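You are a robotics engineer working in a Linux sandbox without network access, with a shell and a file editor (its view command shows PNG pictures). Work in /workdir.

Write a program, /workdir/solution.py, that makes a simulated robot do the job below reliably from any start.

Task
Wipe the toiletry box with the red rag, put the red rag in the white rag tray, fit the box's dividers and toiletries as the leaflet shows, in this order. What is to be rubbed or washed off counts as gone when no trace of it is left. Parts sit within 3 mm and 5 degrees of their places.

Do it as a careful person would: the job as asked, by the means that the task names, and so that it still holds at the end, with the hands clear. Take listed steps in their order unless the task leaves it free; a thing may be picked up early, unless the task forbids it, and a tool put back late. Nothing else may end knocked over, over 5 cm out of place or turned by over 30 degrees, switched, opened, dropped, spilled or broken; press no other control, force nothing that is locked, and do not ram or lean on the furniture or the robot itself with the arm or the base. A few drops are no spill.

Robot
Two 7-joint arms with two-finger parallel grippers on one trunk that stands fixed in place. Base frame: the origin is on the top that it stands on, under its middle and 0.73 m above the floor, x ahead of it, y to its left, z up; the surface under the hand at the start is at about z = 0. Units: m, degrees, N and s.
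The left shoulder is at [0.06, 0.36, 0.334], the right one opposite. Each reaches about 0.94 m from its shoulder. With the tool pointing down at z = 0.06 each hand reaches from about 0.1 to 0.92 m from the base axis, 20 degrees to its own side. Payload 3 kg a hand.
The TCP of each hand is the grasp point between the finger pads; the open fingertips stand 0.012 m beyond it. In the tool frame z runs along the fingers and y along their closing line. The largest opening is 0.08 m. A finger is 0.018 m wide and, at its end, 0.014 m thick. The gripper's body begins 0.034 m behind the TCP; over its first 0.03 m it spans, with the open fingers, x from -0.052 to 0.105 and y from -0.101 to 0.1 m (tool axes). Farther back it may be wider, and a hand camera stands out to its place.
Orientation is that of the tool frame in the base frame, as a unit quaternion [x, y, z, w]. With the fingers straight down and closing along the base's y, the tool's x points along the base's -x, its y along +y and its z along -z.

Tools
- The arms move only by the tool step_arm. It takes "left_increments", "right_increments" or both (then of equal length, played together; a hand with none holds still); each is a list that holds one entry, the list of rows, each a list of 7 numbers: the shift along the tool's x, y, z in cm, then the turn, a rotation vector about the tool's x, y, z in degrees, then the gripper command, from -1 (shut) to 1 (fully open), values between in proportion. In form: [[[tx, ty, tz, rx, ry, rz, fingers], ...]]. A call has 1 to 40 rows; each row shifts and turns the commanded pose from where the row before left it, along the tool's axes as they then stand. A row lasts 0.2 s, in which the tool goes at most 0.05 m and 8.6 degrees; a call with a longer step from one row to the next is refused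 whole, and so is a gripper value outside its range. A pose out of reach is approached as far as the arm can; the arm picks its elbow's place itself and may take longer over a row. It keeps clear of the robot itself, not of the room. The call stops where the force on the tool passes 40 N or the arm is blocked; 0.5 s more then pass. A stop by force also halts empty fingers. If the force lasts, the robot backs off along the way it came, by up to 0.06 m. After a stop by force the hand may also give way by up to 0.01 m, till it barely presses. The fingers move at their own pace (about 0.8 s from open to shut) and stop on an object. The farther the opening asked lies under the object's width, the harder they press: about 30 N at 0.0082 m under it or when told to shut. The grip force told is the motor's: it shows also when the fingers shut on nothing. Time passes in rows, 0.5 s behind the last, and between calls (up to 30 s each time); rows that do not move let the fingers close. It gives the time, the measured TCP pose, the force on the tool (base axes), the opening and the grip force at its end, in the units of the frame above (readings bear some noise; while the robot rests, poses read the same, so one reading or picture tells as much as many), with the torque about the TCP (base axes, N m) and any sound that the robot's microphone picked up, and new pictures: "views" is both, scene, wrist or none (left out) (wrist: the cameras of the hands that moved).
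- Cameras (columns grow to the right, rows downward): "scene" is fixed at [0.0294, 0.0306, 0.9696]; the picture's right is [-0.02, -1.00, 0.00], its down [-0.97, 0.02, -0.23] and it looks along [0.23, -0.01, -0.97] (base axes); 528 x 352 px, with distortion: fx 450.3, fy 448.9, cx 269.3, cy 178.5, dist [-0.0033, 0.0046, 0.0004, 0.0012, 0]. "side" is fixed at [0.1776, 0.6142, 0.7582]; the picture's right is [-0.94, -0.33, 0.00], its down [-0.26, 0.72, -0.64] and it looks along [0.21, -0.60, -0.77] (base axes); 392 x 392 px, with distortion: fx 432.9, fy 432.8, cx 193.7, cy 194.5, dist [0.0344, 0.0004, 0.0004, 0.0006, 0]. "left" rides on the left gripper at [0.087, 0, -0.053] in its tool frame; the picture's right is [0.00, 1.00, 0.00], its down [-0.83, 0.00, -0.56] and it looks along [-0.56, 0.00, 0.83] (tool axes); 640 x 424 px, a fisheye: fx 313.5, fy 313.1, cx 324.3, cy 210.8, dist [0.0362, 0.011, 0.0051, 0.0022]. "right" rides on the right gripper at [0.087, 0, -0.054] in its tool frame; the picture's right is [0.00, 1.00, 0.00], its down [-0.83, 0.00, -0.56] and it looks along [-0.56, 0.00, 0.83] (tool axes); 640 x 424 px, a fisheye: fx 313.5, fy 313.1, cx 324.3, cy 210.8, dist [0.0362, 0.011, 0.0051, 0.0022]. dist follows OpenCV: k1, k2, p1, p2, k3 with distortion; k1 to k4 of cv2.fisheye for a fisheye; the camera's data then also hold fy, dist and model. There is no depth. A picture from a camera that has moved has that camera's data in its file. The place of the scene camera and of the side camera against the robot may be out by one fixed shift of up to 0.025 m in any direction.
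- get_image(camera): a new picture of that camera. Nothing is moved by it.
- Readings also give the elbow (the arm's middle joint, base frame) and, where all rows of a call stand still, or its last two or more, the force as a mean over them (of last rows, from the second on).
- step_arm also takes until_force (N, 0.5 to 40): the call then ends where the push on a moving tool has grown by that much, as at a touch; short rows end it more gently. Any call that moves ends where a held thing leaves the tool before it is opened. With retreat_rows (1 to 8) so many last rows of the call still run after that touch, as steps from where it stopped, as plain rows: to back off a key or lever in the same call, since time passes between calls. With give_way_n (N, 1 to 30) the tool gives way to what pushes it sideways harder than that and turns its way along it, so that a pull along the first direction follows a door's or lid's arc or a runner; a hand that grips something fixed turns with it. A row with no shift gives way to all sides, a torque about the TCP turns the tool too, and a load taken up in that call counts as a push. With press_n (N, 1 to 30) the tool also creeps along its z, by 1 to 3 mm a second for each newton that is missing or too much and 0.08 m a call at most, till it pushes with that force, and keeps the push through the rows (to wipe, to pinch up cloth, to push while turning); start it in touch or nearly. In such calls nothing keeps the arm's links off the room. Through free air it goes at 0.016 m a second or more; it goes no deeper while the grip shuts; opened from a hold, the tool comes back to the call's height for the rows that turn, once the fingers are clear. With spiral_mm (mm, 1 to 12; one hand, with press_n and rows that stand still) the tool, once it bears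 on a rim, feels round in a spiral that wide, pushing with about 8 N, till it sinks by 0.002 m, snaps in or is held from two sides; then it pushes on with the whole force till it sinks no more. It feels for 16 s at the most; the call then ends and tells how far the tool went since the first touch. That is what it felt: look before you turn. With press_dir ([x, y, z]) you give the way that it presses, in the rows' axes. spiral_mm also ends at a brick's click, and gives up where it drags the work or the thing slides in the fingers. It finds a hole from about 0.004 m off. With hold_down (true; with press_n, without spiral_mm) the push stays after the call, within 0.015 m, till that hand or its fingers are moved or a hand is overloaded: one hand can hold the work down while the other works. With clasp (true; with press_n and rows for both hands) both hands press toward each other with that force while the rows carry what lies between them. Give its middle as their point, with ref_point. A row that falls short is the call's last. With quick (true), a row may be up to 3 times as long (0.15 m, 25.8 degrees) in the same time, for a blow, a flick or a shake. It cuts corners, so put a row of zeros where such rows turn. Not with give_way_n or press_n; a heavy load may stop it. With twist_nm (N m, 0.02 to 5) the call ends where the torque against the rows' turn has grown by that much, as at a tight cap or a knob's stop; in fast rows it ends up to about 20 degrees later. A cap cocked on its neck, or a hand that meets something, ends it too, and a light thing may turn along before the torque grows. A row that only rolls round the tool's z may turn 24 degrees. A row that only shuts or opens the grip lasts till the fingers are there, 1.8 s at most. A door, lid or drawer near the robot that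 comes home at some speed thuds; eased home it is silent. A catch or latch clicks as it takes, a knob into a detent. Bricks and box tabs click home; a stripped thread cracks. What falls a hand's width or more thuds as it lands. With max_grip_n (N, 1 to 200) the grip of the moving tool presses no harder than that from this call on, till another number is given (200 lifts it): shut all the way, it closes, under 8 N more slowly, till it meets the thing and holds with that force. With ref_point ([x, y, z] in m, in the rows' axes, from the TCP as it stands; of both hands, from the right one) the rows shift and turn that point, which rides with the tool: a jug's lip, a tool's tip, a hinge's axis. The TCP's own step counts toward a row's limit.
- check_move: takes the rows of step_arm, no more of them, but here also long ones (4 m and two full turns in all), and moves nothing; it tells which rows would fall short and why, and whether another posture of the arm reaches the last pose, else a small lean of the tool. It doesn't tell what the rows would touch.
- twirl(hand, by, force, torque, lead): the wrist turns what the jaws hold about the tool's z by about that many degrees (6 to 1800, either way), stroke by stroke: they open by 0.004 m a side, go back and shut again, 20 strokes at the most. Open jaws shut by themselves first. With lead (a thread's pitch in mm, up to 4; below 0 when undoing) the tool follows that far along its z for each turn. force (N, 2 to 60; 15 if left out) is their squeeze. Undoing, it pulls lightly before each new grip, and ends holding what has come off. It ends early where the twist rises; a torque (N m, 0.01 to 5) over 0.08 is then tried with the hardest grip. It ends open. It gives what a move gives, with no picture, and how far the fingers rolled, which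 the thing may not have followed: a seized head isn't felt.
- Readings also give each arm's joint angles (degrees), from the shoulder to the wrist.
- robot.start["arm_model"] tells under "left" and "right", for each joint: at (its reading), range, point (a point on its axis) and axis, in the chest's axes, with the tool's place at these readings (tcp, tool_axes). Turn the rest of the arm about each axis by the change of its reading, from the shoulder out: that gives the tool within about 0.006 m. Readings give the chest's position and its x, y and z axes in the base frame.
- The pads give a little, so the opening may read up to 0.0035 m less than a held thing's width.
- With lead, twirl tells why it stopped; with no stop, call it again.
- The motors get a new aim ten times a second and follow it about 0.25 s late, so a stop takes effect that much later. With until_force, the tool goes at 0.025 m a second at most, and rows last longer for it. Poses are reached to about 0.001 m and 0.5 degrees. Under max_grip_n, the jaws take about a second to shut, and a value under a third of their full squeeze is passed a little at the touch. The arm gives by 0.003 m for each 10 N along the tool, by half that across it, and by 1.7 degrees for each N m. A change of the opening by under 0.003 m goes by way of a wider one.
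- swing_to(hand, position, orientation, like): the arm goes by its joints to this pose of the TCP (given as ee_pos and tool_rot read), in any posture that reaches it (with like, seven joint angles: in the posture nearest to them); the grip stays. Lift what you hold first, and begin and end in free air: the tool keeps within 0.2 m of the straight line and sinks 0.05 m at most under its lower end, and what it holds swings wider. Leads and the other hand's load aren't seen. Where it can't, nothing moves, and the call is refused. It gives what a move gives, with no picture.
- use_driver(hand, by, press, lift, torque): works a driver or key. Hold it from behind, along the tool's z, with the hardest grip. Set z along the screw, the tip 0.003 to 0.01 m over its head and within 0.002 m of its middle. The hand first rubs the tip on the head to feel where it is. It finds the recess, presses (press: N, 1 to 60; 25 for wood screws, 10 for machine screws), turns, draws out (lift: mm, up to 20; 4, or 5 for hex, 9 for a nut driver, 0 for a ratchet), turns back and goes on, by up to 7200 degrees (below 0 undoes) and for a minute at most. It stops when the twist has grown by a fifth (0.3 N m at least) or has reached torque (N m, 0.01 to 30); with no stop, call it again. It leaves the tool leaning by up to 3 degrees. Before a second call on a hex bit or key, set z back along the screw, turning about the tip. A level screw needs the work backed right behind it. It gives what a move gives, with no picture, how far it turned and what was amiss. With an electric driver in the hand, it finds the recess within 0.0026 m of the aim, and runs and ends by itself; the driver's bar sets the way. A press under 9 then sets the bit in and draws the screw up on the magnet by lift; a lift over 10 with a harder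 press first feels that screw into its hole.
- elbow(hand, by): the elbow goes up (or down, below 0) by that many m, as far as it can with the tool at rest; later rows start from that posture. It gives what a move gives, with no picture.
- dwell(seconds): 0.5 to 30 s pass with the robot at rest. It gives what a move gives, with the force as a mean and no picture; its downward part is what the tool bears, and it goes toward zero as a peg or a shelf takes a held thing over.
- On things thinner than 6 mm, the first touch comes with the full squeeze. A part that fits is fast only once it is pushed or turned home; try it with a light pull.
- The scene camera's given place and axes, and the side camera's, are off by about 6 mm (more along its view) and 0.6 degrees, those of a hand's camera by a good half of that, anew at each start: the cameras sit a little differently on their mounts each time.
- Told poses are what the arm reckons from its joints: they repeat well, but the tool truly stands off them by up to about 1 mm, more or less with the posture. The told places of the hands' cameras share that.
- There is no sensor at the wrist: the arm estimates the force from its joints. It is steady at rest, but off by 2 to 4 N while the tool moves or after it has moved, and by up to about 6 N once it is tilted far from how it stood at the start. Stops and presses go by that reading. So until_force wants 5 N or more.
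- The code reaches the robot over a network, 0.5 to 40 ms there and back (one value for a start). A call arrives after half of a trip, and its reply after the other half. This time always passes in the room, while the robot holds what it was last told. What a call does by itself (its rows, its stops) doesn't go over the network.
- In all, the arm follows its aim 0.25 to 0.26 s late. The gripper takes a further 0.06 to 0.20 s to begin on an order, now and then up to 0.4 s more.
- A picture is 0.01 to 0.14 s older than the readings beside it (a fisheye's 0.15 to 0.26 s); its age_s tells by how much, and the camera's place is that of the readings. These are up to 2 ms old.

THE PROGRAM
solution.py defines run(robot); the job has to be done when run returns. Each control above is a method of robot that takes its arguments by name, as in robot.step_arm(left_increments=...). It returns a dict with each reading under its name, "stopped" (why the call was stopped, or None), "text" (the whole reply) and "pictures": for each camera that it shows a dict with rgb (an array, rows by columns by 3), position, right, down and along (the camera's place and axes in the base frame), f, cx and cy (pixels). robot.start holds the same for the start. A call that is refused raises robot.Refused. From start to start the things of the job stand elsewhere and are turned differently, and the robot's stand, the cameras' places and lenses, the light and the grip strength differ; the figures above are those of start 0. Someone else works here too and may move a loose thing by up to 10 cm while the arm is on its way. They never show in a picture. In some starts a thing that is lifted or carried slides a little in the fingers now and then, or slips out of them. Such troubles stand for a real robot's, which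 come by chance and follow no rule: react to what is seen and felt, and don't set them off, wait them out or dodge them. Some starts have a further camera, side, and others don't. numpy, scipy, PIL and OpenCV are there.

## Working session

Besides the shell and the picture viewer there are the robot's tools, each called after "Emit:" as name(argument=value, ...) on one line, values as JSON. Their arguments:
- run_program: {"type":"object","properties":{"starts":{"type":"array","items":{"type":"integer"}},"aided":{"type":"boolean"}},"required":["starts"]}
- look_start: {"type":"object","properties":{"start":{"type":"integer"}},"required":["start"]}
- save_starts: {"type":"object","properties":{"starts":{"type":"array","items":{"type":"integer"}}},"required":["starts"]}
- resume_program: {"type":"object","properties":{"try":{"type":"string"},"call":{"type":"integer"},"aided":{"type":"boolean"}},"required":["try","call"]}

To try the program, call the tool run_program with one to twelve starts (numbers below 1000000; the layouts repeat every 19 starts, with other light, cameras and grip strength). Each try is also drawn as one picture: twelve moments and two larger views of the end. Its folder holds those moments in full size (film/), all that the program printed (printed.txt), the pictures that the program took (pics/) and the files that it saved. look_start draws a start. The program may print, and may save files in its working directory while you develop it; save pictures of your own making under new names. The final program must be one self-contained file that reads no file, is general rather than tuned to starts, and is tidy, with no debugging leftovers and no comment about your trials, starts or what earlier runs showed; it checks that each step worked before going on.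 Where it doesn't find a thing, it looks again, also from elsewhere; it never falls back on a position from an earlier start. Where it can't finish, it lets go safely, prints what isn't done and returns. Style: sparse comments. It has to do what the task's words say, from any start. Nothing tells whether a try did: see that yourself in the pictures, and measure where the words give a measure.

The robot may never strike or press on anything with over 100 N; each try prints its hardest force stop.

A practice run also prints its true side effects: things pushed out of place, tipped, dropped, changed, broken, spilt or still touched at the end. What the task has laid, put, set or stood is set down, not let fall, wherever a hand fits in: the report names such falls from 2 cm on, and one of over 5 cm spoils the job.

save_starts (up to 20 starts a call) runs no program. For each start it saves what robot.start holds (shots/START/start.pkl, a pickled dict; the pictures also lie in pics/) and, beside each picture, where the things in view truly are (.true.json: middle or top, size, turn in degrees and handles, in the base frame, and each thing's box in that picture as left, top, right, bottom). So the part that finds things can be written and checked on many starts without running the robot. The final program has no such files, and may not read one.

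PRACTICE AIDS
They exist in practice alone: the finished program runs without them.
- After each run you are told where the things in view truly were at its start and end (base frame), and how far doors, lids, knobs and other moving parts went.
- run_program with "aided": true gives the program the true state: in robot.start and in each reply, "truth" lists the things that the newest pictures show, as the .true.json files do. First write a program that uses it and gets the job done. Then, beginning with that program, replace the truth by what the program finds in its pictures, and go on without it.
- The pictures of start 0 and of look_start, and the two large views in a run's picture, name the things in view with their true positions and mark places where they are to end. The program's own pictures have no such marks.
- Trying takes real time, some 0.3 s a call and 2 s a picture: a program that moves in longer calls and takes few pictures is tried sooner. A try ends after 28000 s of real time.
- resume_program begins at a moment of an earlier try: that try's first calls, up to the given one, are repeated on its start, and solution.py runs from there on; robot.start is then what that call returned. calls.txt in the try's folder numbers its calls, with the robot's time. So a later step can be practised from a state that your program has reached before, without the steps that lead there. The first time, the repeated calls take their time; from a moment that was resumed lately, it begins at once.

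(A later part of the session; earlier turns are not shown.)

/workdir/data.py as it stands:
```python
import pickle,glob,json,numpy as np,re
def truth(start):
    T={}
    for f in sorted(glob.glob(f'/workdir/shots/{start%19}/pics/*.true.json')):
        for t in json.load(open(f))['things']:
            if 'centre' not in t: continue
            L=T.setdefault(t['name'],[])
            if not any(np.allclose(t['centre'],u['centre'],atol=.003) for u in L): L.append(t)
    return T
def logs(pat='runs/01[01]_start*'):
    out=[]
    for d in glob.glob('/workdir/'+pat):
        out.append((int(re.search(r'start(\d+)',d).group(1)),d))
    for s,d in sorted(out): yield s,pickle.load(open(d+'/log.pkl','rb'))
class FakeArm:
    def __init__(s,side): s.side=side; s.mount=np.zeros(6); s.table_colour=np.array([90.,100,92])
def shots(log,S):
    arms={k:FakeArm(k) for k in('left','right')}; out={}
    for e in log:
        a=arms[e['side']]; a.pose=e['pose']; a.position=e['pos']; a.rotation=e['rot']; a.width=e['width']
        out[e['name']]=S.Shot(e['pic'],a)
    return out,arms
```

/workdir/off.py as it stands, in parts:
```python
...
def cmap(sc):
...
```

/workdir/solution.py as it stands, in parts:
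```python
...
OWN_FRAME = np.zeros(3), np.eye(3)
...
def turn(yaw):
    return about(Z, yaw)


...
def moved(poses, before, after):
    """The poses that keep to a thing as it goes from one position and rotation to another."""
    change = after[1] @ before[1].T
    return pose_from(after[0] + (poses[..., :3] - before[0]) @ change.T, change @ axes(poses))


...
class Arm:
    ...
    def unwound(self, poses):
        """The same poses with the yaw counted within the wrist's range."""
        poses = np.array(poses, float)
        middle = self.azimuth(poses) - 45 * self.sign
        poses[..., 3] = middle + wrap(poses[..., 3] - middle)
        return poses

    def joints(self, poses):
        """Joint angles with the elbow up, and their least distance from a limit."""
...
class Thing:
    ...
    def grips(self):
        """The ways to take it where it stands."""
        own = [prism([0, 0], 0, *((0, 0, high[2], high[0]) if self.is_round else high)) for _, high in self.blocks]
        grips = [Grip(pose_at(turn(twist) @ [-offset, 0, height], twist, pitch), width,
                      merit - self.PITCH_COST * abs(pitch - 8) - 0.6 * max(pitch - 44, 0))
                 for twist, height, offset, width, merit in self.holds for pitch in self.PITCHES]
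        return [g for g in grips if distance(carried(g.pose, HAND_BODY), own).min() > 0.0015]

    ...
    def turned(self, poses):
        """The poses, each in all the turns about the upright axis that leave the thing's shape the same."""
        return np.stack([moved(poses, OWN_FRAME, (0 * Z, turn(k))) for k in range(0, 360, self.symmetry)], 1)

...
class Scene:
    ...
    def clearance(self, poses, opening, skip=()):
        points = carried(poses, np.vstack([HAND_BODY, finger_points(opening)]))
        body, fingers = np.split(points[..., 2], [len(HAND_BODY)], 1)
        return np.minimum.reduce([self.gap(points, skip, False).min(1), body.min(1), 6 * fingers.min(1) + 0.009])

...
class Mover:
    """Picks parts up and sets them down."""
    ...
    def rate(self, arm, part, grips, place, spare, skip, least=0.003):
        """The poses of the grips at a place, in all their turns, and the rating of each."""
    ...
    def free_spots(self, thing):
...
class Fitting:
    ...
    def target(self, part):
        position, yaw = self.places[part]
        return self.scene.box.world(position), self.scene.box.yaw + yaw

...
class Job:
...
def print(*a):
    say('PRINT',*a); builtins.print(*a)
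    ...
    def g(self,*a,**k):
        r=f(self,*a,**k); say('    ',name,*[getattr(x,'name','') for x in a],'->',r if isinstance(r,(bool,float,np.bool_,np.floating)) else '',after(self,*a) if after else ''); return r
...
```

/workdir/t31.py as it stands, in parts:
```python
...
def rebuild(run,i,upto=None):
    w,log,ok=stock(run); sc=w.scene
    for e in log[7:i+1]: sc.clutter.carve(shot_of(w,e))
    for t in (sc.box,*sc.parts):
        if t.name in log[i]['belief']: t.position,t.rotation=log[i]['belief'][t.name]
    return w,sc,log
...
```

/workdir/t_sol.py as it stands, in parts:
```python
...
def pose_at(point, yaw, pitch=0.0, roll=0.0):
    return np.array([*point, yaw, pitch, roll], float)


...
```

View /workdir/runs/029_start6/film.png

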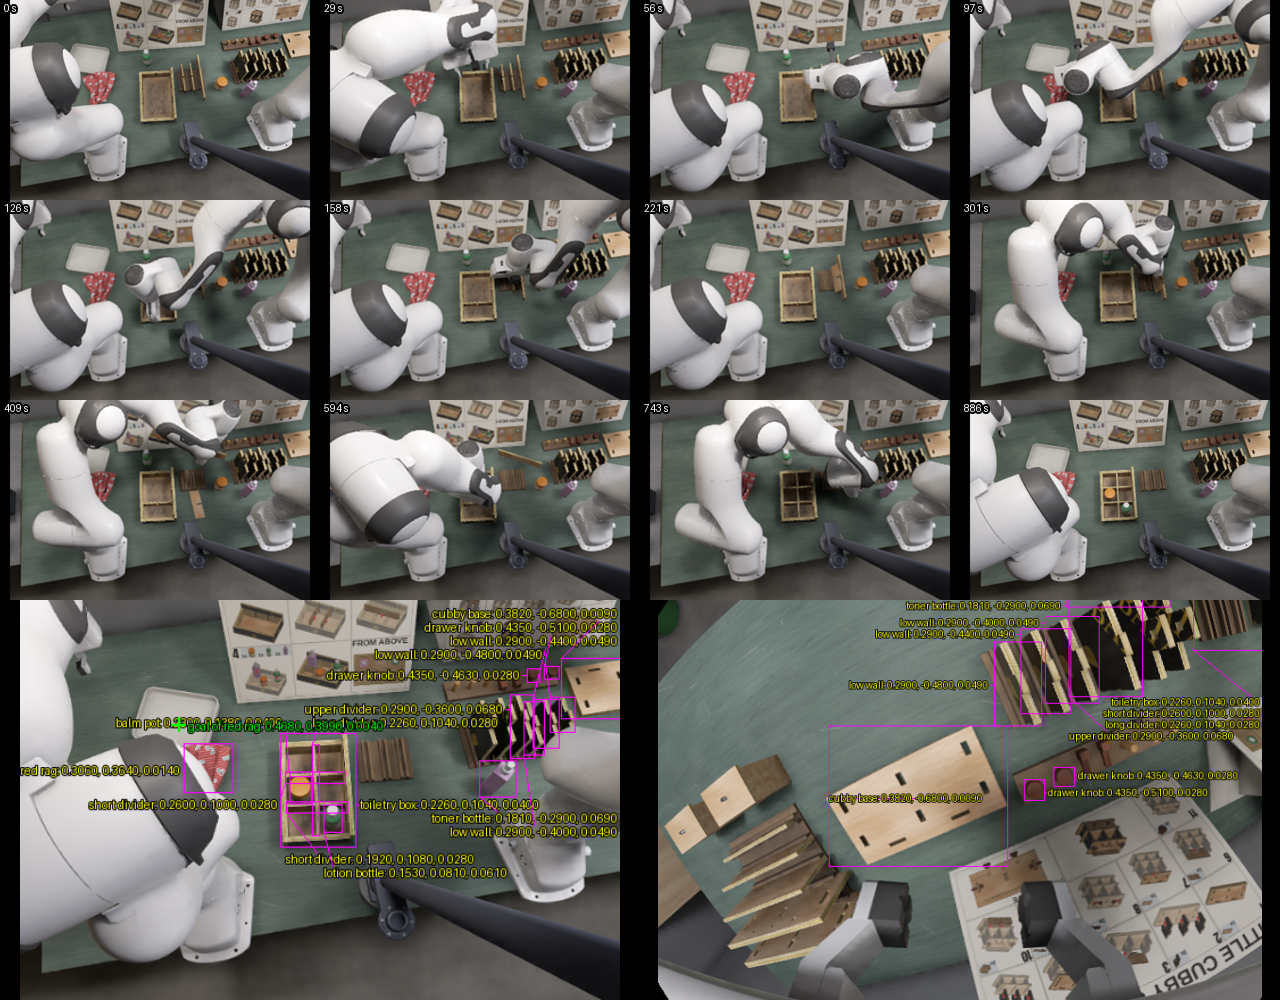

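```bash
cd /workdir && ls runs | grep -E "start(6|25|44)$"; for r in $(ls runs | grep -E "start(6|25|44)$"); do echo == $r; [ -f runs/$r/trace.txt ] && grep -E "grasp toner" runs/$r/trace.txt | head -3; cat runs/$r/printed.txt | tail -3|cut -c1-150; done; sed -n 413,441p runs/029_start6/trace.txt | cut -c1-420 | sed -n '1p;7p;17p'
```

```text
011_start6
020_start25
021_start25
023_start44
024_start44
025_start6
028_start6
029_start6
== 011_start6
== 020_start25
Trying again: no place to look from
Trying again: no place to look from
Stopped: too many tries. Not done: fit the toner bottle
== 021_start25
Trying again: no room for the hand at the toner bottle
Stopped: too many tries. Not done: fit the toner bottle; check the balm pot; check the lotion bottle
clock 511, 55 pictures
== 023_start44
Trying again: no room for the hand at the toner bottle
Stopped: too many tries. Not done: fit the toner bottle; check the balm pot; check the lotion bottle
clock 611, 69 pictures
== 024_start44
258
== 025_start6
Trying again: no room to put the second short divider down
GAVE UP fit the second short divider too many tries
clock 732, 86 pictures
== 028_start6
     grasp toner bottle left [ 182. -289.  120.] [-155.  -20.    0.] grip [  0.   0. 120.] [ 75. -20.   0.] w 0.021
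LET GO balm pot t1064 [ 233. -168.  168.]
Trying again: the balm pot slipped out
clock 1212, 114 pictures
== 029_start6
Trying again: no room for the hand at the toner bottle
GAVE UP fit the toner bottle too many tries
clock 876, 84 pictures
   check left [  0.22  -0.3    0.21 -17.36  34.     0.  ] [   0.18   -0.29    0.12 -156.04    0.      0.  ] left hand would fall short: row 1, 2, 7, 8, 9 (row 1: the arm would meet the other arm; short by 0.04 m and 0.0 degrees; no clear posture reaches the last pose from here; it does with the tool turned by [-14.0, 5.0, 0.0] degrees about the base axes)
   check left [  0.22  -0.3    0.21 -17.36  34.     0.  ] [   0.18   -0.29    0.12 -156.04  -10.      0.  ] left hand would fall short: row 7, 8, 9 (row 7: the arm would meet the other arm; short by 0.025 m and 5.0 degrees; another posture of the arm reaches the last pose)
   check right [ 0.2  -0.25  0.21 68.96 34.    0.  ] [ 0.18 -0.29  0.12 98.81 58.   -0.  ] right hand would fall short: row 7 (row 7: the arm would meet the robot's body; short by 0.049 m and 0.0 degrees; no clear posture reaches the last pose from here)
```

```bash
cd /workdir && sed -n 1,260p src/e_things.py
```

```text
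def line(a, b, count):
    return np.array(a, float) + np.outer((np.arange(count) + 0.5) / count, np.subtract(b, a))


def ring(radius, count=24):
    a = np.linspace(0, 2 * np.pi, count, endpoint=False)
    return radius * np.stack([np.cos(a), np.sin(a), 0 * a], -1)


def frame_of(half_x, half_y, pitch=0.003):
    return shell([-half_x, -half_y], [half_x, half_y], pitch)


def edge(a, b, inward, count, channel='grey'):
    """Samples of a straight edge: points, tangents, ways to the bright side, channel."""
    return line(a, b, count), np.tile(unit(np.subtract(b, a)), (count, 1)), np.tile(inward, (count, 1)), channel


def cylinder_outline(eye, radius, low, high, channel, ends=(True, True)):
    out = ring(1, 36)
    facing = out @ eye > radius
    edges = []
    for wanted, height, arc in zip(ends, (low, high), (facing == (eye[2] > low), facing != (eye[2] > high))):
        if wanted:
            edges.append((out[arc] * radius + Z * height, np.cross(Z, out[arc]), -out[arc], channel))
    away = np.hypot(*eye[:2])
    if away > 2 * radius:
        for side in (-1, 1):
            n = turn(side * np.degrees(np.arccos(radius / away))) @ [*eye[:2] / away, 0]
            edges.append(edge(n * radius + Z * low, n * radius + Z * high, -n, int((high - low) / 0.0025), channel))
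    return edges


def border(eye, radius, height, inward, channel):
    """The near half of a line that runs round a cylinder."""
    out = ring(1, 36)
    out = out[out @ unit(eye * [1, 1, 0]) > 0.35]
    return out * radius + Z * height, np.cross(Z, out), np.tile(inward, (len(out), 1)), channel


def block_outline(eye, low, high, channel, margin=0.003):
    ends, edges = np.array([low, high]), []
    for along, a, b in ((0, 1, 2), (1, 2, 0), (2, 0, 1)):
        for i, j in product((0, 1), repeat=2):
            corner, inward = np.zeros(3), np.zeros(3)
            corner[[a, b]], inward[[a, b]] = (ends[i, a], ends[j, b]), (1 - 2 * i, 1 - 2 * j)
            facing = (eye - corner) * inward < 0
            first, last = (corner + np.eye(3)[along] * (ends[k, along] + margin * (1 - 2 * k)) for k in (0, 1))
            if facing[a] != facing[b]:
                edges.append(edge(first, last, unit(inward), int(2.4 * np.sqrt(1000 * (last - first).max())), channel))
    return edges


def hoops(radius, *heights):
    return np.vstack([ring(radius, 6) + Z * height for height in heights])


def column(half, low, high):
    return [-half, -half, low], [half, half, high]


# The pose is the hand's, in the frame of the thing.
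Grip = namedtuple('Grip', 'pose width merit')


class Thing:
    """A rigid thing with its origin under its middle.

    Blocks are (low corner, high corner); holds are (twist, height, offset toward the camera, width, merit).
    """
    PITCHES, PITCH_COST = (0, 10, -10, 20, -20, 32, 44, 58, 72), 0.08
    # How far it may come to hang lower if it slides in the fingers.
    SAG = 0.035
    is_round = in_holder = False
    foot = drop = 0.0
    yaws = [0]
    least_score = 0.5
    symmetry = 15
    # Turns about its middle that its colours do not tell apart.
    lookalikes = [np.eye(3)]

    def __init__(self, name):
        self.name, self.position, self.rotation = name, None, np.eye(3)

    def put(self, position, yaw=0.0):
        self.position, self.rotation = np.array(position, float), turn(yaw)

    @property
    def place(self):
        return self.position, self.rotation

    @property
    def yaw(self):
        return heading(self.rotation[:, 0])

    @property
    def upright(self):
        return bool(self.rotation[2, 2] > 0.995)

    @property
    def middle(self):
        return Z * self.blocks[-1][1][2] / 2

    @property
    def bearing(self):
        """The way that it points when it lies."""
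        return heading(self.rotation @ (self.spine[-1] - self.spine[0]))

    @property
    def spine(self):
        return line(Z * 0.01, Z * (self.blocks[0][1][2] - 0.01), 3)

    @property
    def top(self):
        return self.world(self.surface)[:, 2].max()

    @cached_property
    def surface(self):
        if self.is_round:
            return np.vstack([tube(high[0], low[2], high[2], 0.01) for low, high in self.blocks])
        return np.vstack([shell(low, high, 0.01) for low, high in self.blocks])

    @cached_property
    def pieces(self):
        """Groups of points that bound it piece by piece, for when it lies aslant."""
        return [self.surface[abs(self.surface[:, 2] - z) < self.height / 5]
                for z in np.array([0.15, 0.5, 0.85]) * self.height]

    def world(self, points):
        return self.position + np.asarray(points) @ self.rotation.T

    def local(self, points):
        return (points - self.position) @ self.rotation

    def prisms(self):
        if not self.upright:
            return [bounding_prism(self.world(piece)) for piece in self.pieces]
        parts = []
        for low, high in np.array(self.blocks):
            half, top = (high - low) / 2, self.position[2] + high[2]
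            size = (0, 0, top, half[0]) if self.is_round else (half[0], half[1], top)
            parts.append(prism(self.world((low + high) / 2), self.yaw, *size))
        return parts

    def with_room(self, grips):
        """Those of the grips that keep the hand's body off the thing."""
        return [g for g in grips if solid_gap((self.surface - g.pose[:3]) @ axes(g.pose), HAND_PARTS).min() > 0.001]

    @cached_property
    def grips(self):
        """The ways to take it where it stands."""
        own = [prism([0, 0], 0, *((0, 0, high[2], high[0]) if self.is_round else high)) for _, high in self.blocks]
        grips = [Grip(pose_at(turn(twist) @ [-offset, 0, height], twist, pitch), width,
                      merit - self.PITCH_COST * abs(pitch - 8) - 0.6 * max(pitch - 44, 0))
                 for twist, height, offset, width, merit in self.holds for pitch in self.PITCHES]
        return [g for g in grips if distance(carried(g.pose, HAND_BODY), own).min() > 0.0015]

    @cached_property
    def odd_grips(self):
        """The ways to take it from any side."""
        return self.with_room([Grip(pose_at(Z * height, 0, pitch), self.width, -60 * abs(height - 0.55 * self.height))
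                               for height in np.linspace(0.014, self.holds[0][1], 6)
                               for pitch in np.outer((1, -1), (10, 25, 40, 48, 65, 90, 110, 132)).flat])

    def fallen_grips(self):
        return self.odd_grips

    def marks(self, eye):
        """Spots that tell one end from the other: bright ones, dark ones, their channel and their surface's normal."""
        return []

    def turned(self, poses):
        """The poses, each in all the turns about the upright axis that leave the thing's shape the same."""
        return np.stack([moved(poses, OWN_FRAME, (0 * Z, turn(k))) for k in range(0, 360, self.symmetry)], 1)

    def hides(self, points, eye):
        blocks, start = np.array(self.blocks), self.local(points)[:, None]
        ray = self.local(eye) - start
        ray = np.where(abs(ray) < 1e-9, 1e-9, ray)
        a, b = (blocks[:, 0] + 2e-4 - start) / ray, (blocks[:, 1] - 2e-4 - start) / ray
        enter, leave = np.minimum(a, b).max(-1), np.maximum(a, b).min(-1)
        return ((enter < leave) & (leave > 0) & (enter < 1)).any(1)


class Box(Thing):
    """x runs along the box and +y points at its tall wall."""
    L, W, INNER_L, INNER_W, SLOT_END = 0.115, 0.075, 0.103, 0.063, 0.066
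    FLOOR, RIM, TALL, SLOT_X, SLOT_HALF = 0.006, 0.05, 0.08, 0.03435, 0.0036
    blocks = [([-L, -W, 0], [L, -INNER_W, RIM]), ([-L, INNER_W, 0], [L, W, RIM]), ([-L, SLOT_END, 0], [L, W, TALL]),
              ([-L, -W, 0], [-INNER_L, W, RIM]), ([INNER_L, -W, 0], [L, W, RIM])]
    yaws = range(0, 360, 3)
    symmetry = 360
    least_score = 0.35

    @property
    def footprint(self):
        return prism(self.position, self.yaw, self.L, self.W, 1)

    def pattern(self):
        low_rim = frame_of(0.109, 0.069)
        beside = np.vstack([frame_of(0.123, 0.083), frame_of(0.095, 0.055)])
        return [('plywood', self.RIM, low_rim[low_rim[:, 1] < 0.055], 0.7),
                ('plywood', self.RIM, beside[beside[:, 1] < 0.04], -0.6),
                ('plywood', self.TALL, line([-0.113, 0.0705], [0.113, 0.0705], 70), 0.3),
                ('plywood', self.TALL, line([-0.113, 0.083], [0.113, 0.083], 70), -0.2)]

    def edges(self, eye, fine):
        L, W, l, w, wall, rim, tall = self.L, self.W, self.INNER_L, self.INNER_W, self.SLOT_END, self.RIM, self.TALL
        floor, slot, half = self.FLOOR, self.SLOT_X, self.SLOT_HALF
        edges = [edge([-L, -W, rim], [L, -W, rim], Y, 36), edge([-L, W, tall], [L, W, tall], -Y, 30),
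                 edge([-L, wall, tall], [L, wall, tall], Y, 30)]
        edges += [edge([s * L, -W, rim], [s * L, w, rim], -s * X, 24) for s in (-1, 1)]
        for a, b in ((0.003 - l, -slot - 0.006), (0.006 - slot, slot - 0.006), (slot + 0.006, l - 0.003)):
            edges.append(edge([a, -w, rim], [b, -w, rim], -Y, 8))
            if fine:
                edges.append(edge([a, wall, rim], [b, wall, rim], -Y, 6))
                edges += [edge([a, s * w, floor], [b, s * w, floor], -s * Y, 4) for s in (-1, 1)]
        for s, t in ((-1, -1), (-1, 1), (1, -1), (1, 1)):
            edges.append(edge([s * l, t * 0.006, rim], [s * l, t * 0.06, rim], s * X, 8))
            if fine:
                edges.append(edge([s * l, t * 0.007, floor], [s * l, t * 0.06, floor], -s * X, 4))
                if t * (eye[1] - t * half) > -0.004:
                    edges.append(edge([s * l, t * half, floor + 0.004], [s * l, t * half, rim - 0.003], t * Y, 5))
                for u in (-1, 1):
                    x = t * slot + u * half
                    if u * (eye[0] - x) > -0.004:
                        edges.append(edge([x, s * w, floor + 0.004], [x, s * w, rim - 0.003], u * X, 5))
        return edges


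class Divider(Thing):
    HEIGHT, HALF = 0.044, 0.003
    in_holder, foot = True, 0.008
    yaws = range(0, 180, 3)
    least_score = 0.3
    symmetry = 180
    width, height = 2 * HALF, HEIGHT
    PITCHES, PITCH_COST, SAG = Thing.PITCHES[:7], 0.3, 0.07
    lookalikes = [np.eye(3), about(X, 180)]
    holds = [(0, height, offset, 0.006, merit - 400 * abs(offset))
             for height, merit in ((0.029, 0), (0.033, -4), (0.038, -14), (0.042, -25))
             for offset in (0, 0.014, -0.014, 0.03, -0.03)]

    def __init__(self, name, length):
        super().__init__(name)
        self.reach, self.is_short = length / 2, length < 0.17
        self.tries = self.slides = 0
        self.drop = 0.0 if self.is_short else 0.01
        self.blocks = [([-self.reach, -self.HALF, 0], [self.reach, self.HALF, self.HEIGHT])]
        self.notches = [(0, 0.033)] if self.is_short else [(-Box.SLOT_X, 0.011), (Box.SLOT_X, 0.011)]

    @property
    def stations(self):
        return np.linspace(-1, 1, 9) * (self.reach - 0.011)

    @property
    def spine(self):
        return line(self.middle - X * self.reach, self.middle + X * self.reach, 5)
```

```bash
cd /workdir && sed -n 260,449p src/e_things.py; cat t31.py
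```

```text
    @cached_property
    def pieces(self):
        x, z = np.linspace(-self.reach, self.reach, 4), np.linspace(0, self.HEIGHT, 5)
        return [list(product(x[i:i + 2], (-self.HALF, self.HALF), z[j:j + 2])) for i, j in np.ndindex(3, 4)]

    @cached_property
    def odd_grips(self):
        grips = [Grip(pose_at([x, 0, height], 0, pitch), self.width, -150 * abs(x) - 0.05 * abs(wrap(pitch, 180)))
                 for x, height, pitch in product(self.stations, (0.015, 0.029), (0, 25, -25, 45, 135, 180, 205))]
        grips += [Grip(pose_at([x, side * 0.004, self.HEIGHT / 2], 0, 0, -90 * side), self.HEIGHT, 0)
                  for x, side in product(self.stations, (-1, 1))]
        return self.with_room(grips)

    def lie_flat(self):
        middle = self.world(self.middle) * [1, 1, 0] + Z * self.HALF
        self.rotation = turn(self.yaw) @ about(X, np.copysign(90, self.rotation[2, 1]))
        self.position = middle - self.rotation @ self.middle

    def fallen_grips(self):
        """If it lies fairly flat, it can be taken by its long edges with the very fingertips."""
        grips = []
        for x in self.stations if abs(self.rotation[2, 1]) > 0.8 else []:
            section = self.world([[x, y, z] for y in (-self.HALF, self.HALF) for z in (0, self.HEIGHT)])
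            lowest = section[:, 2].min() * (section[:, 2].min() > 0.004)
            for twist, pitch, under in product((0, 180), (0, 20, -20), (0.005, -0.0015 * (lowest > 0))):
                pose = pose_at(section.mean(0), self.yaw + twist, pitch)
                pose[2] = max(lowest - under, 0.0005) + tip_depth(pose)
                grips.append(Grip(moved(pose, self.place, OWN_FRAME), self.HEIGHT, 400 * under - 0.3 * abs(pitch)))
        return self.odd_grips + self.with_room(grips)

    def colours(self):
        def face(half_x, half_z, pitch):
            return np.insert(frame_of(self.reach + half_x, half_z, pitch), 1, 0, 1) + self.middle

        return [[(name, face(-0.006, 0.015, 0.018), 1), (name, face(0.007, 0.03, 0.02), -0.7),
                 (name, face(0.012, 0.01, 1), -0.3)] for name in ('veneer', 'shaded veneer')]

    def outline(self, eye):
        if abs(self.rotation[2, 2]) < 0.96:
            return block_outline(eye, *self.blocks[0], 'any')
        r, h, z = self.reach, self.HALF, self.HEIGHT * (self.rotation[2, 2] > 0)
        return [e for s in (-1, 1) for e in (edge([0.002 - r, s * h, z], [r - 0.002, s * h, z], -s * Y, 32),
                                             edge([s * r, -h / 2, z], [s * r, h / 2, z], -s * X, 6))]

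    def marks(self, eye):
        side, marks = np.sign(eye[1]), []
        for x, z in self.notches:
            end = np.sign(z - self.HEIGHT / 2)
            face = line([x, side * self.HALF, z - 0.008], [x, side * self.HALF, z + 0.008], 8)
            mouth = line([x, -0.002, z + 0.011 * end], [x, 0.002, z + 0.011 * end], 8)
            marks += [(np.vstack([notch + 0.008 * X, notch - 0.008 * X]), notch, 'grey', normal)
                      for notch, normal in ((face, side * Y), (mouth, end * Z))]
        return marks

    def pattern(self):
        def strip(a, b, y=0.0):
            return line([a, y], [b, y], int((b - a) / 0.002))

        wood, top, r = 'plywood' if self.in_holder else 'shaded plywood', self.foot + self.HEIGHT, self.reach
        return [(wood, top, strip(-r, r), 0.6),
                (wood, top, np.vstack([strip(-r, 0.02 - r), strip(r - 0.02, r)]), 0.4),
                (wood, top, np.vstack([strip(-r, r, 0.01), strip(-r, r, -0.01)]), -0.7),
                (wood, top, np.vstack([strip(-r - 0.025, -r - 0.004), strip(r + 0.004, r + 0.025)]), -0.8)]

    def edges(self, eye, fine):
        r, h, top = self.reach, self.HALF, self.HEIGHT
        # From close by, the hand's shadow can make it darker than what lies behind it.
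        close = eye[2] < top + 0.14
        sense, edges = 'any' if close else 'grey', []
        for s in (-1, 1):
            edges += [edge([s * 0.006, t * h, top], [s * (r - 0.002), t * h, top], -t * Y, 16, sense) for t in (-1, 1)]
            edges.append(edge([s * r, -h / 2, top], [s * r, h / 2, top], -s * X, 4, sense))
            if self.is_short and (close or fine) and s * eye[0] > -0.02:
                edges.append(edge([s * 0.0036, -h / 2, top], [s * 0.0036, h / 2, top], s * X, 3))
            if close and s * eye[0] > r + 0.008 and abs(eye[1]) < h:
                edges += [edge([s * r, t * h, 0.002], [s * r, t * h, top - 0.002], -t * Y, 6, sense) for t in (-1, 1)]
                edges.append(edge([s * r, -h / 2, 0], [s * r, h / 2, 0], Z, 4, sense))
        return edges


class Balm(Thing):
    is_round, width, height = True, 0.046, 0.068
    blocks = [column(0.023, 0, 0.068)]
    holds = [(0, 0.0605, 0, 0.046, 0), (0, 0.064, 0, 0.046, -1.5)]
    lookalikes = [np.eye(3), about(X, 180)]

    def pattern(self):
        disc = np.vstack([ring(0.018), ring(0.01, 12)])
        return [('orange', 0.068, disc, 0.6), ('orange', 0.048, disc, 0.4), ('orange', 0.068, ring(0.031), -0.5)]

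    def edges(self, eye, fine):
        return (cylinder_outline(eye, 0.0227, 0.054, 0.0665, 'orange', (False, True))
                + cylinder_outline(eye, 0.0221, 0.0438, 0.047, 'orange', (True, False)))

    def colours(self):
        return [[('orange', hoops(0.013, 0.05, 0.062), 0.8), ('orange', hoops(0.013, 0.004), 0.3),
                 ('orange', hoops(0.008, 0.025), -0.3), ('orange', hoops(0.035, 0.056), -0.3),
                 ('orange', hoops(0.008, -0.012, 0.08), -0.3)]]

    def marks(self, eye):
        near = unit(eye * [1, 1, 0])
        arc = 0.0222 * turn(np.arange(-40, 41, 10)) @ near
        return [(arc + Z * 0.05, arc + Z * 0.018, 'orange', near)]

    def outline(self, eye):
        return [*cylinder_outline(eye, 0.0227, 0.05, 0.0665, 'orange', (False, True)),
                *cylinder_outline(eye, 0.0221, 0.001, 0.0095, 'orange', (True, False)),
                *cylinder_outline(eye, 0.0222, 0.013, 0.04, 'grey', (False, False)),
                border(eye, 0.0222, 0.0438, Z, 'orange'), border(eye, 0.0222, 0.01, -Z, 'orange')]


class Lotion(Thing):
    is_round, width, height = True, 0.038, 0.11
    blocks = [column(0.019, 0, 0.086), column(0.011, 0.086, 0.11)]
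    holds = [(0, 0.078, 0, 0.038, 0), (0, 0.081, 0, 0.038, -1.5), (0, 0.104, 0, 0.022, -12)]

    def pattern(self):
        return [('green', 0.074, ring(0.0155), 0.65), ('white', 0.11, ring(0.006, 12), 0.35),
                ('green', 0.074, ring(0.03), -0.3)]

    def edges(self, eye, fine):
        return (cylinder_outline(eye, 0.0107, 0.0915, 0.109, 'white')
                + cylinder_outline(eye, 0.0185, 0.059, 0.08, 'green'))

    def colours(self):
        return [[('green', hoops(0.01, 0.066, 0.08), 0.6), ('green', hoops(0.01, 0.007), 0.35),
                 ('white', hoops(0.008, 0.028, 0.044), 0.15), ('white', hoops(0.003, 0.102), 0.15),
                 ('green', hoops(0.03, 0.007, 0.072), -0.3), ('green', hoops(0.006, -0.012, 0.036, 0.106), -0.4)]]

    def outline(self, eye):
        return [*cylinder_outline(eye, 0.0107, 0.094, 0.109, 'white', (False, True)),
                *cylinder_outline(eye, 0.0185, 0.059, 0.08, 'green', (False, False)),
                *cylinder_outline(eye, 0.0187, 0.018, 0.054, 'white', (False, False)),
                *cylinder_outline(eye, 0.0182, 0.0005, 0.0145, 'green', (True, False)),
                border(eye, 0.0187, 0.0575, -Z, 'white'), border(eye, 0.0187, 0.0155, Z, 'white')]


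class Toner(Thing):
    width, height = 0.035, 0.138
    blocks = [column(0.0175, 0, 0.1045), column(0.0105, 0.1045, 0.118), column(0.0077, 0.118, 0.138)]
    holds = [(0, 0.088, -0.0055, 0.035, 0), (0, 0.1055, 0, 0.035, -5),
             *((twist, 0.088, -0.005, 0.035, -22) for twist in (-28, -15, 15, 28)),
             *((twist, 0.1195, 0, 0.021, -10) for twist in range(0, 90, 15))]
    yaws = range(0, 90, 15)
    symmetry = 90
    lookalikes = [turn(0), turn(30), turn(60)]

    def pattern(self):
        return [('pink', 0.1, frame_of(0.014, 0.014), 0.45), ('pink', 0.06, frame_of(0.015, 0.015), 0.3),
                ('white', 0.136, ring(0.004, 8), 0.25), ('pink', 0.1, frame_of(0.023, 0.023), -0.3)]

    def edges(self, eye, fine):
        half, top = 0.0171, 0.102
        edges = cylinder_outline(eye, 0.0072, 0.125, 0.1375, 'white', (False, True))
        for n in ring(1, 4):
            t = np.cross(Z, n)
            if (n @ eye > half) != (eye[2] > top):
                edges.append(edge(n * half - t * 0.013 + Z * top, n * half + t * 0.013 + Z * top, -n, 10, 'pink'))
            if (n @ eye > half) != (t @ eye > half):
                corner = (n + t) * 0.01635
                edges.append(edge(corner + Z * 0.045, corner + Z * 0.098, -unit(n + t), 10, 'pink'))
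        return edges

    def colours(self):
        return [[('pink', hoops(0.01, 0.008, 0.038, 0.066, 0.096), 0.9), ('white', hoops(0.003, 0.113, 0.13), 0.25),
                 ('pink', hoops(0.032, 0.02, 0.085), -0.3), ('pink', hoops(0.006, -0.013, 0.122), -0.3)]]

    def outline(self, eye):
        return (block_outline(eye, *column(0.0166, 0.0008, 0.1035), 'pink', 0.004)
                + cylinder_outline(eye, 0.0072, 0.125, 0.1375, 'white', (False, True)))


class Tray(Thing):
    L, W, RIM = 0.09, 0.07, 0.025
    blocks = [([-L, -W, 0], [L, W, 0.004]), ([-L, -W, 0], [L, 0.006 - W, RIM]), ([-L, W - 0.006, 0], [L, W, RIM]),
              ([-L, -W, 0], [0.006 - L, W, RIM]), ([L - 0.006, -W, 0], [L, W, RIM])]
    yaws = range(0, 180, 3)
    symmetry = 180
    least_score = 0.45

    def pattern(self):
        return [('white', 0.022, frame_of(0.083, 0.063), 0.6), ('white', 0.01, frame_of(0.07, 0.05), 0.1),
                ('white', 0.022, frame_of(0.098, 0.078), -0.3), ('table', 0.022, frame_of(0.098, 0.078), 0.3)]

    def edges(self, eye, fine):
        x, y, z = self.L, self.W, self.RIM
        return [e for s in (-1, 1) for e in (edge([-0.07, s * y, z], [0.07, s * y, z], -s * Y, 16, 'white'),
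                                             edge([s * x, -0.05, z], [s * x, 0.05, z], -s * X, 12, 'white'))]

from t12 import *
def rebuild(run,i,upto=None):
    w,log,ok=stock(run); sc=w.scene
    for e in log[7:i+1]: sc.clutter.carve(shot_of(w,e))
    for t in (sc.box,*sc.parts):
        if t.name in log[i]['belief']: t.position,t.rotation=log[i]['belief'][t.name]
    return w,sc,log
if __name__=='__main__':
    w,sc,log=rebuild(sys.argv[1],int(sys.argv[2])); part=sc.parts[int(sys.argv[3])]; part.in_holder=False
    pickle.dump(sc,open('v/sc.pkl','wb'))
    emulate(w,part)
```

```bash
cd /workdir && cat t12.py | head -70; cat replay.py | head -60
```

```text
from replay import *
def setpose(a,pose):
    a.state=dict(a.state); a.state[a.side+'_ee_pos']=pose[:3].copy(); a.state[a.side+'_tool_rot']=Rotation.from_matrix(axes(pose)).as_quat(); a.angles=pose[3:].copy()
def setw(a,wd): a.state=dict(a.state); a.state[a.side+'_gripper_width']=wd
def goto(a,pose):
    if a.load:
        p,r=(a.load.position-a.position)@a.rotation,a.rotation.T@a.load.rotation
    setpose(a,pose)
    if a.load: a.load.position,a.load.rotation=a.position+a.rotation@p,a.rotation@r
def emulate(w,part,verbose=True):
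    m=Mover(w); R=Rescue(w,m); t=time.time()
    for a in w.arms: a.load=None; setpose(a,w.PARK[a.side])
    for _ in range(4):
        a=w.holder()
        if not a:
            t=time.time(); hold=R.plan(part,())
            if not hold: print('  NO PLAN %.1fs'%(time.time()-t)); return False
            a=hold.arm; print('  plan %.1fs'%(time.time()-t),a.side,'grip',hold.grip.pose.round(3),hold.grip.width,'hand',hold.pose.round(3),'regrips',regrips(part,hold.grip.pose))
            setpose(a,hold.pose); a.load=part; setw(a,hold.grip.width)
        held=own_pose(a); t=time.time()
        if not regrips(part,held):
            ps=m.room_on_table(a,np.eye(3)); print('  room %.1fs'%(time.time()-t),len(ps),ps[0].round(2) if len(ps) else ''); a.load=None
            return len(ps)>0
        if any(partners(part,held,a.width)):
            done=False
            for g in islice(partners(part,held,a.width),0,12,2):
                ms=R.meetings(a,g)
                if ms:
                    goto(a,a.unwound(ms[0])); b=w.other(a); setpose(b,b.unwound(moved(g.pose,OWN_FRAME,part.place))); setw(b,g.width)
                    print('  meet %.1fs'%(time.time()-t),'giver',a.pose.round(2),'taker',b.pose.round(2),'grip',g.pose.round(3),g.width,'gap %.3f'%hand_gap(a.pose,a.width+.02,b.pose,g.width+.02))
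                    a.load,b.load=None,part; done=True; break
            if not done: print('  NO MEETING %.1fs'%(time.time()-t)); return False
        else:
            up=held_side(held); ps=m.room_on_table(a,np.array([Z,np.cross(up,Z),up]),pose_at(Z*part.holds[0][1],heading(-up),-48))
            print('  lay %.1fs'%(time.time()-t),len(ps),ps[0].round(2) if len(ps) else '')
            if not len(ps): return False
            goto(a,ps[0]); a.load=None
    print('  LOOP')
if __name__=='__main__':
  for run,name,i in (('021_start19','long divider',28),('021_start24','lotion bottle',42)):
    w,log,ok=stock(run); sc=w.scene
    for e in log[7:]: sc.clutter.carve(shot_of(w,e))
    shots=[shot_of(w,e) for e in log[i:i+3]]
    for t in (sc.box,*sc.parts):
        if t.name in log[i]['belief']: t.position,t.rotation=log[i]['belief'][t.name]
    sc.rag.cells=sc.rag.cells-sc.rag.position+sc.tray.position
    part=[p for p in sc.parts if p.name==name][0]; part.foot=0; c=log[i]['pos']*[1,1,0]
    part.position=c
    t=time.time(); print(sc.locate_fallen(part,shots,c),part.world(part.middle),np.degrees(np.arccos(part.rotation[2,2])),time.time()-t)
    pickle.dump(sc,open(f'v/{run}.pkl','wb'))
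    emulate(w,part)
# scene from a run's first pictures
from off import *
from t2 import tru
import glob
def load(run): return pickle.load(open(f'runs/{run}/log.pkl','rb'))
def shot_of(w,e):
    a=w.left if e['side']=='left' else w.right
    a.state=dict(a.state); a.state[a.side+'_ee_pos']=e['pos']; a.state[a.side+'_tool_rot']=Rotation.from_matrix(e['rot']).as_quat(); a.state[a.side+'_gripper_width']=e['width']
    a.angles=e['pose'][3:].copy(); a.mount=e['mount'].copy(); return Shot(e['pic'],a)
def stock(run,n=7):
    log=load(run); w=Watch(FR(0)); sc=w.scene; use=[shot_of(w,e) for e in log[:n]]
    for x in use: sc.clutter.carve(x)
    sc.box.put(*candidates(sc.box,use[:3],True,count=1)[0][1:]); calibrate(sc.box,use[:7])
    ok=[sc.locate(t,use[:7]) for t in (sc.box,sc.tray,sc.rag,sc.long,*sc.shorts,*sc.toiletries)]
    return w,log,ok
```

```bash
cd /workdir && cat off.py | head -30; cat > t49.py <<'E'
from t31 import *
w,sc,log=rebuild('029_start6',81)
for p in sc.parts[:5]: p.in_holder=False; sc.fitted[p]=(0,0)
m=Mover(w); F=Fitting(w,m); part=sc.parts[5]
pickle.dump(sc,open('v/sc6.pkl','wb'))
for arm in w.arms:
    poses=arm.unwound(moved(part.turned(np.array([g.pose for g in part.grips])),OWN_FRAME,part.place))
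    takes,take=m.rate(arm,part,part.grips,part.place,m.SPARE,())
    pos,yaw=F.target(part)
    leave=m.rate(arm,part,part.grips,(pos,turn(yaw)),0.012,(),0.001)[1]
    for i,j in zip(*np.nonzero(take>-500)):
        print(arm.side,takes[i,j].round(3),part.grips[i].width,'take %.1f leave %.1f merit %.1f'%(take[i,j],leave[i].max(),part.grips[i].merit),arm.joints(takes[i,j])[0].round(),arm.joints(takes[i,j])[1].round(1), sc.clearance(takes[i,j][None],part.grips[i].width+.018,[part]).round(4))
print(m.free_spots(part)[:40:4])
E
cat src/*.py > solution.py; time python3 t49.py
```

```text
# offline: scene from the logs, planner checks
import os,sys; os.system('cat src/*.py > t_sol.py')
from data import *
import t_sol as S, time
from t_sol import *
np.set_printoptions(suppress=True,linewidth=220,precision=3)
class FR:
    class Refused(Exception): pass
    def __init__(s,k): s.start=pickle.load(open(f'shots/{k}/start.pkl','rb'))
def build(s,log):
    w=Watch(FR(s)); sh,arms=shots(log,S); sc=w.scene
    use=[sh[k] for k in 's0 s1 s2 box0 box1 lbox0 lbox1'.split()]
    for x in use: sc.clutter.carve(x)
    sc.box.put(*candidates(sc.box,use[:3],True,count=1)[0][1:]); calibrate(sc.box,use)
    ok=[sc.locate(t,use) for t in (sc.box,sc.tray,sc.rag,sc.long,*sc.shorts,*sc.toiletries)]
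    return w,ok
def cmap(sc):
    h=(sc.clutter.shape()*np.arange(1,30)).max(2).astype(float)
    im=cv2.applyColorMap(np.uint8(h*8.5),cv2.COLORMAP_JET); im[h==0]=0
    im=cv2.resize(im,None,fx=3,fy=3,interpolation=cv2.INTER_NEAREST)
    for t in sc.solids():
        for p in t.world(t.surface):
            i,j=((p[:2]-[-.1,-.75])/.01*3+1).astype(int); im[i,j]=255
    for p in sc.rag.cells[::5]:
        i,j=((p[:2]-[-.1,-.75])/.01*3+1).astype(int); im[i,j]=(255,0,255)
    return im[::-1,::-1]
if __name__=='__main__':
    from dbg import sheet
    ims=[];W={}
    for s,log in logs():
left [  0.181  -0.29    0.119 -21.186  20.     -0.   ] 0.021 take 12.6 leave 23.5 merit -11.0 [[75. 41.  0. 89. 18. 63. 44.]] [0.5] [0.008]
left [ 0.181 -0.29   0.119 -6.186 20.    -0.   ] 0.021 take 8.4 leave 23.5 merit -11.0 [[75. 39.  0. 94. 22. 57. 55.]] [0.6] [0.003]
left [   0.181   -0.29     0.119 -156.186    0.       0.   ] 0.021 take 13.4 leave 22.8 merit -10.6 [[ 79.  35.   0. 101.  -0.  44. -77.]] [0.2] [0.01]
left [   0.181   -0.29     0.119 -156.186  -10.       0.   ] 0.021 take 13.0 leave 23.5 merit -11.4 [[ 78.  34.   0. 103.  15.  42. -89.]] [0.4] [0.009]
right [  0.18   -0.285   0.088 100.814  58.      0.   ] 0.035 take 12.8 leave 22.6 merit -34.4 [[ 66.   3.   0. 171. -33.  63.  -4.]] [2.8] [0.009]
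right [  0.18   -0.285   0.088 100.814  72.      0.   ] 0.035 take 19.2 leave 19.2 merit -43.9 [[ 70.  15.   0. 163. -30.  73.  -1.]] [11.] [0.012]
right [ 0.181 -0.29   0.119 98.814 58.    -0.   ] 0.021 take 12.9 leave 23.5 merit -22.4 [[ 65.  -6.   0. 173. -30.  69.  -8.]] [0.9] [0.008]
right [ 0.181 -0.29   0.119 98.814 72.    -0.   ] 0.021 take 20.5 leave 23.5 merit -31.9 [[ 69.   7.   0. 165. -29.  78.  -4.]] [8.7] [0.016]
[[ 0.34 -0.22  0.  ]
 [ 0.36 -0.24  0.  ]
 [ 0.36 -0.2   0.  ]
 [ 0.2  -0.08  0.  ]
 [ 0.38 -0.18  0.  ]
 [ 0.36 -0.14  0.  ]
 [ 0.38 -0.14  0.  ]
 [ 0.38 -0.12  0.  ]
 [ 0.42 -0.16  0.  ]
 [ 0.42 -0.14  0.  ]]
real	0m11.467s
user	0m13.525s
sys	0m0.161s
```

```bash
cd /workdir && cat > t49.py <<'E'
from t31 import *
w,sc,log=rebuild('029_start6',81)
for p in sc.parts[:5]: p.in_holder=False; sc.fitted[p]=(0,0)
m=Mover(w); F=Fitting(w,m); part=sc.parts[5]
cv2.imwrite('v/m.png',cv2.resize(cmap(sc),None,fx=2,fy=2,interpolation=cv2.INTER_NEAREST))
arm=w.left
for pitch in (-32,-20,-10,0,10,20,32,44,58,72):
    poses=arm.unwound([pose_at(part.position+Z*.1195,yaw,pitch) for yaw in range(-180,180,15)])
    print('%4d'%pitch,' '.join('%3d/%-3d'%(a,b*1000) for a,b in zip(arm.joints(poses)[1],sc.clearance(poses,.039,[part]))))
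print('    ',' '.join('%7d'%y for y in range(-180,180,15)))
E
time python3 t49.py
```

```text
 -32   0/-7    0/-7    0/-5    0/-4    0/-4    0/-4    0/-2   -4/-18   0/-29   0/-34  -2/-48  -5/-59  -8/-57 -15/-61 -23/-64 -32/-62 -11/-57  -9/-59  -4/-48   0/-34   0/-29   0/-21   0/-21   0/-11
 -20   0/-4    0/-4    0/0     0/-3    0/-3    0/-3    0/-2    0/-24   0/-29   0/-34  -1/-48  -3/-47  -5/-51  -6/-63 -17/-64 -28/-64 -12/-51  -3/-47  -1/-48   0/-34   0/-29   0/-24   0/-12   0/-4 
 -10   0/-1    0/-4    0/5     0/-2    0/-4    0/-2    0/-13   0/-30   0/-29   0/-34   0/-39  -1/-23  -2/-26  -2/-45 -10/-51 -23/-45 -15/-26  -2/-23   0/-39   0/-34   0/-29   0/-30   0/-13   0/-4 
   0   0/2     0/1     0/9     0/-4    0/-2    0/-1    0/-23   0/-34   0/-29   0/-34   0/-23   0/2     0/-13   0/-37   0/-38 -15/-37 -21/-13  -6/-1    0/-23   0/-34   0/-29   0/-34   0/-23   0/1  
  10  -2/-26  -2/-28  -2/-35  -2/-28  -2/-26  -1/-23   0/-39   0/-34   0/-29   0/-30   0/-13   0/13    0/-10   0/-28   0/-28  -3/-28 -32/-10 -14/-2    0/-13   0/-30   0/-29   0/-34   0/-39  -1/-23
  20  -5/-51  -6/-63  -6/-64  -6/-64  -5/-51  -3/-47  -1/-48   0/-34   0/-29   0/-24   0/-2    0/9     0/-4    0/-16   0/-14   0/-16 -49/-4  -30/-3   -4/-2    0/-24   0/-29   0/-34  -1/-48  -3/-47
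  32  -8/-57  -9/-61 -10/-64 -10/-62 -11/-57  -9/-59  -4/-48   0/-34   0/-29   0/-18   0/0     0/0     0/1     0/0     0/-5    0/-4  -77/-4  -67/-4  -51/-2   -4/-18   0/-29   0/-34  -2/-48  -5/-59
  44 -10/-57 -13/-64 -14/-62 -19/-64 -20/-60 -90/-64 -90/-48 -90/-34 -90/-28  -2/-11   0/-4    0/-4    1/-4    2/-5    2/-9    2/-5  -102/-4  -104/-4  -116/-3  -27/-11   0/-28   0/-34  -2/-48  -6/-61
  58 -12/-57 -16/-63 -17/-64 -24/-63 -90/-62 -90/-64 -90/-48 -90/-34 -90/-25 -90/-8  -90/-11   1/-11   3/-11   3/-9    4/-13   3/-9  -121/-5  -129/-5  -144/3   -48/-3  -25/-25  -1/-34  -2/-48  -7/-64
  72 -17/-57 -18/-63 -19/-64 -90/-65 -90/-64 -90/-65 -90/-48 -90/-34 -90/-21 -90/-18 -90/-18   2/-18   4/-15   5/-16   5/-15   4/-13 -133/-9  -141/-6  -152/11  -66/4   -34/-21 -11/-34  -9/-48 -14/-65
        -180    -165    -150    -135    -120    -105     -90     -75     -60     -45     -30     -15       0      15      30      45      60      75      90     105     120     135     150     165
real	0m10.909s
user	0m13.036s
sys	0m0.143s
```

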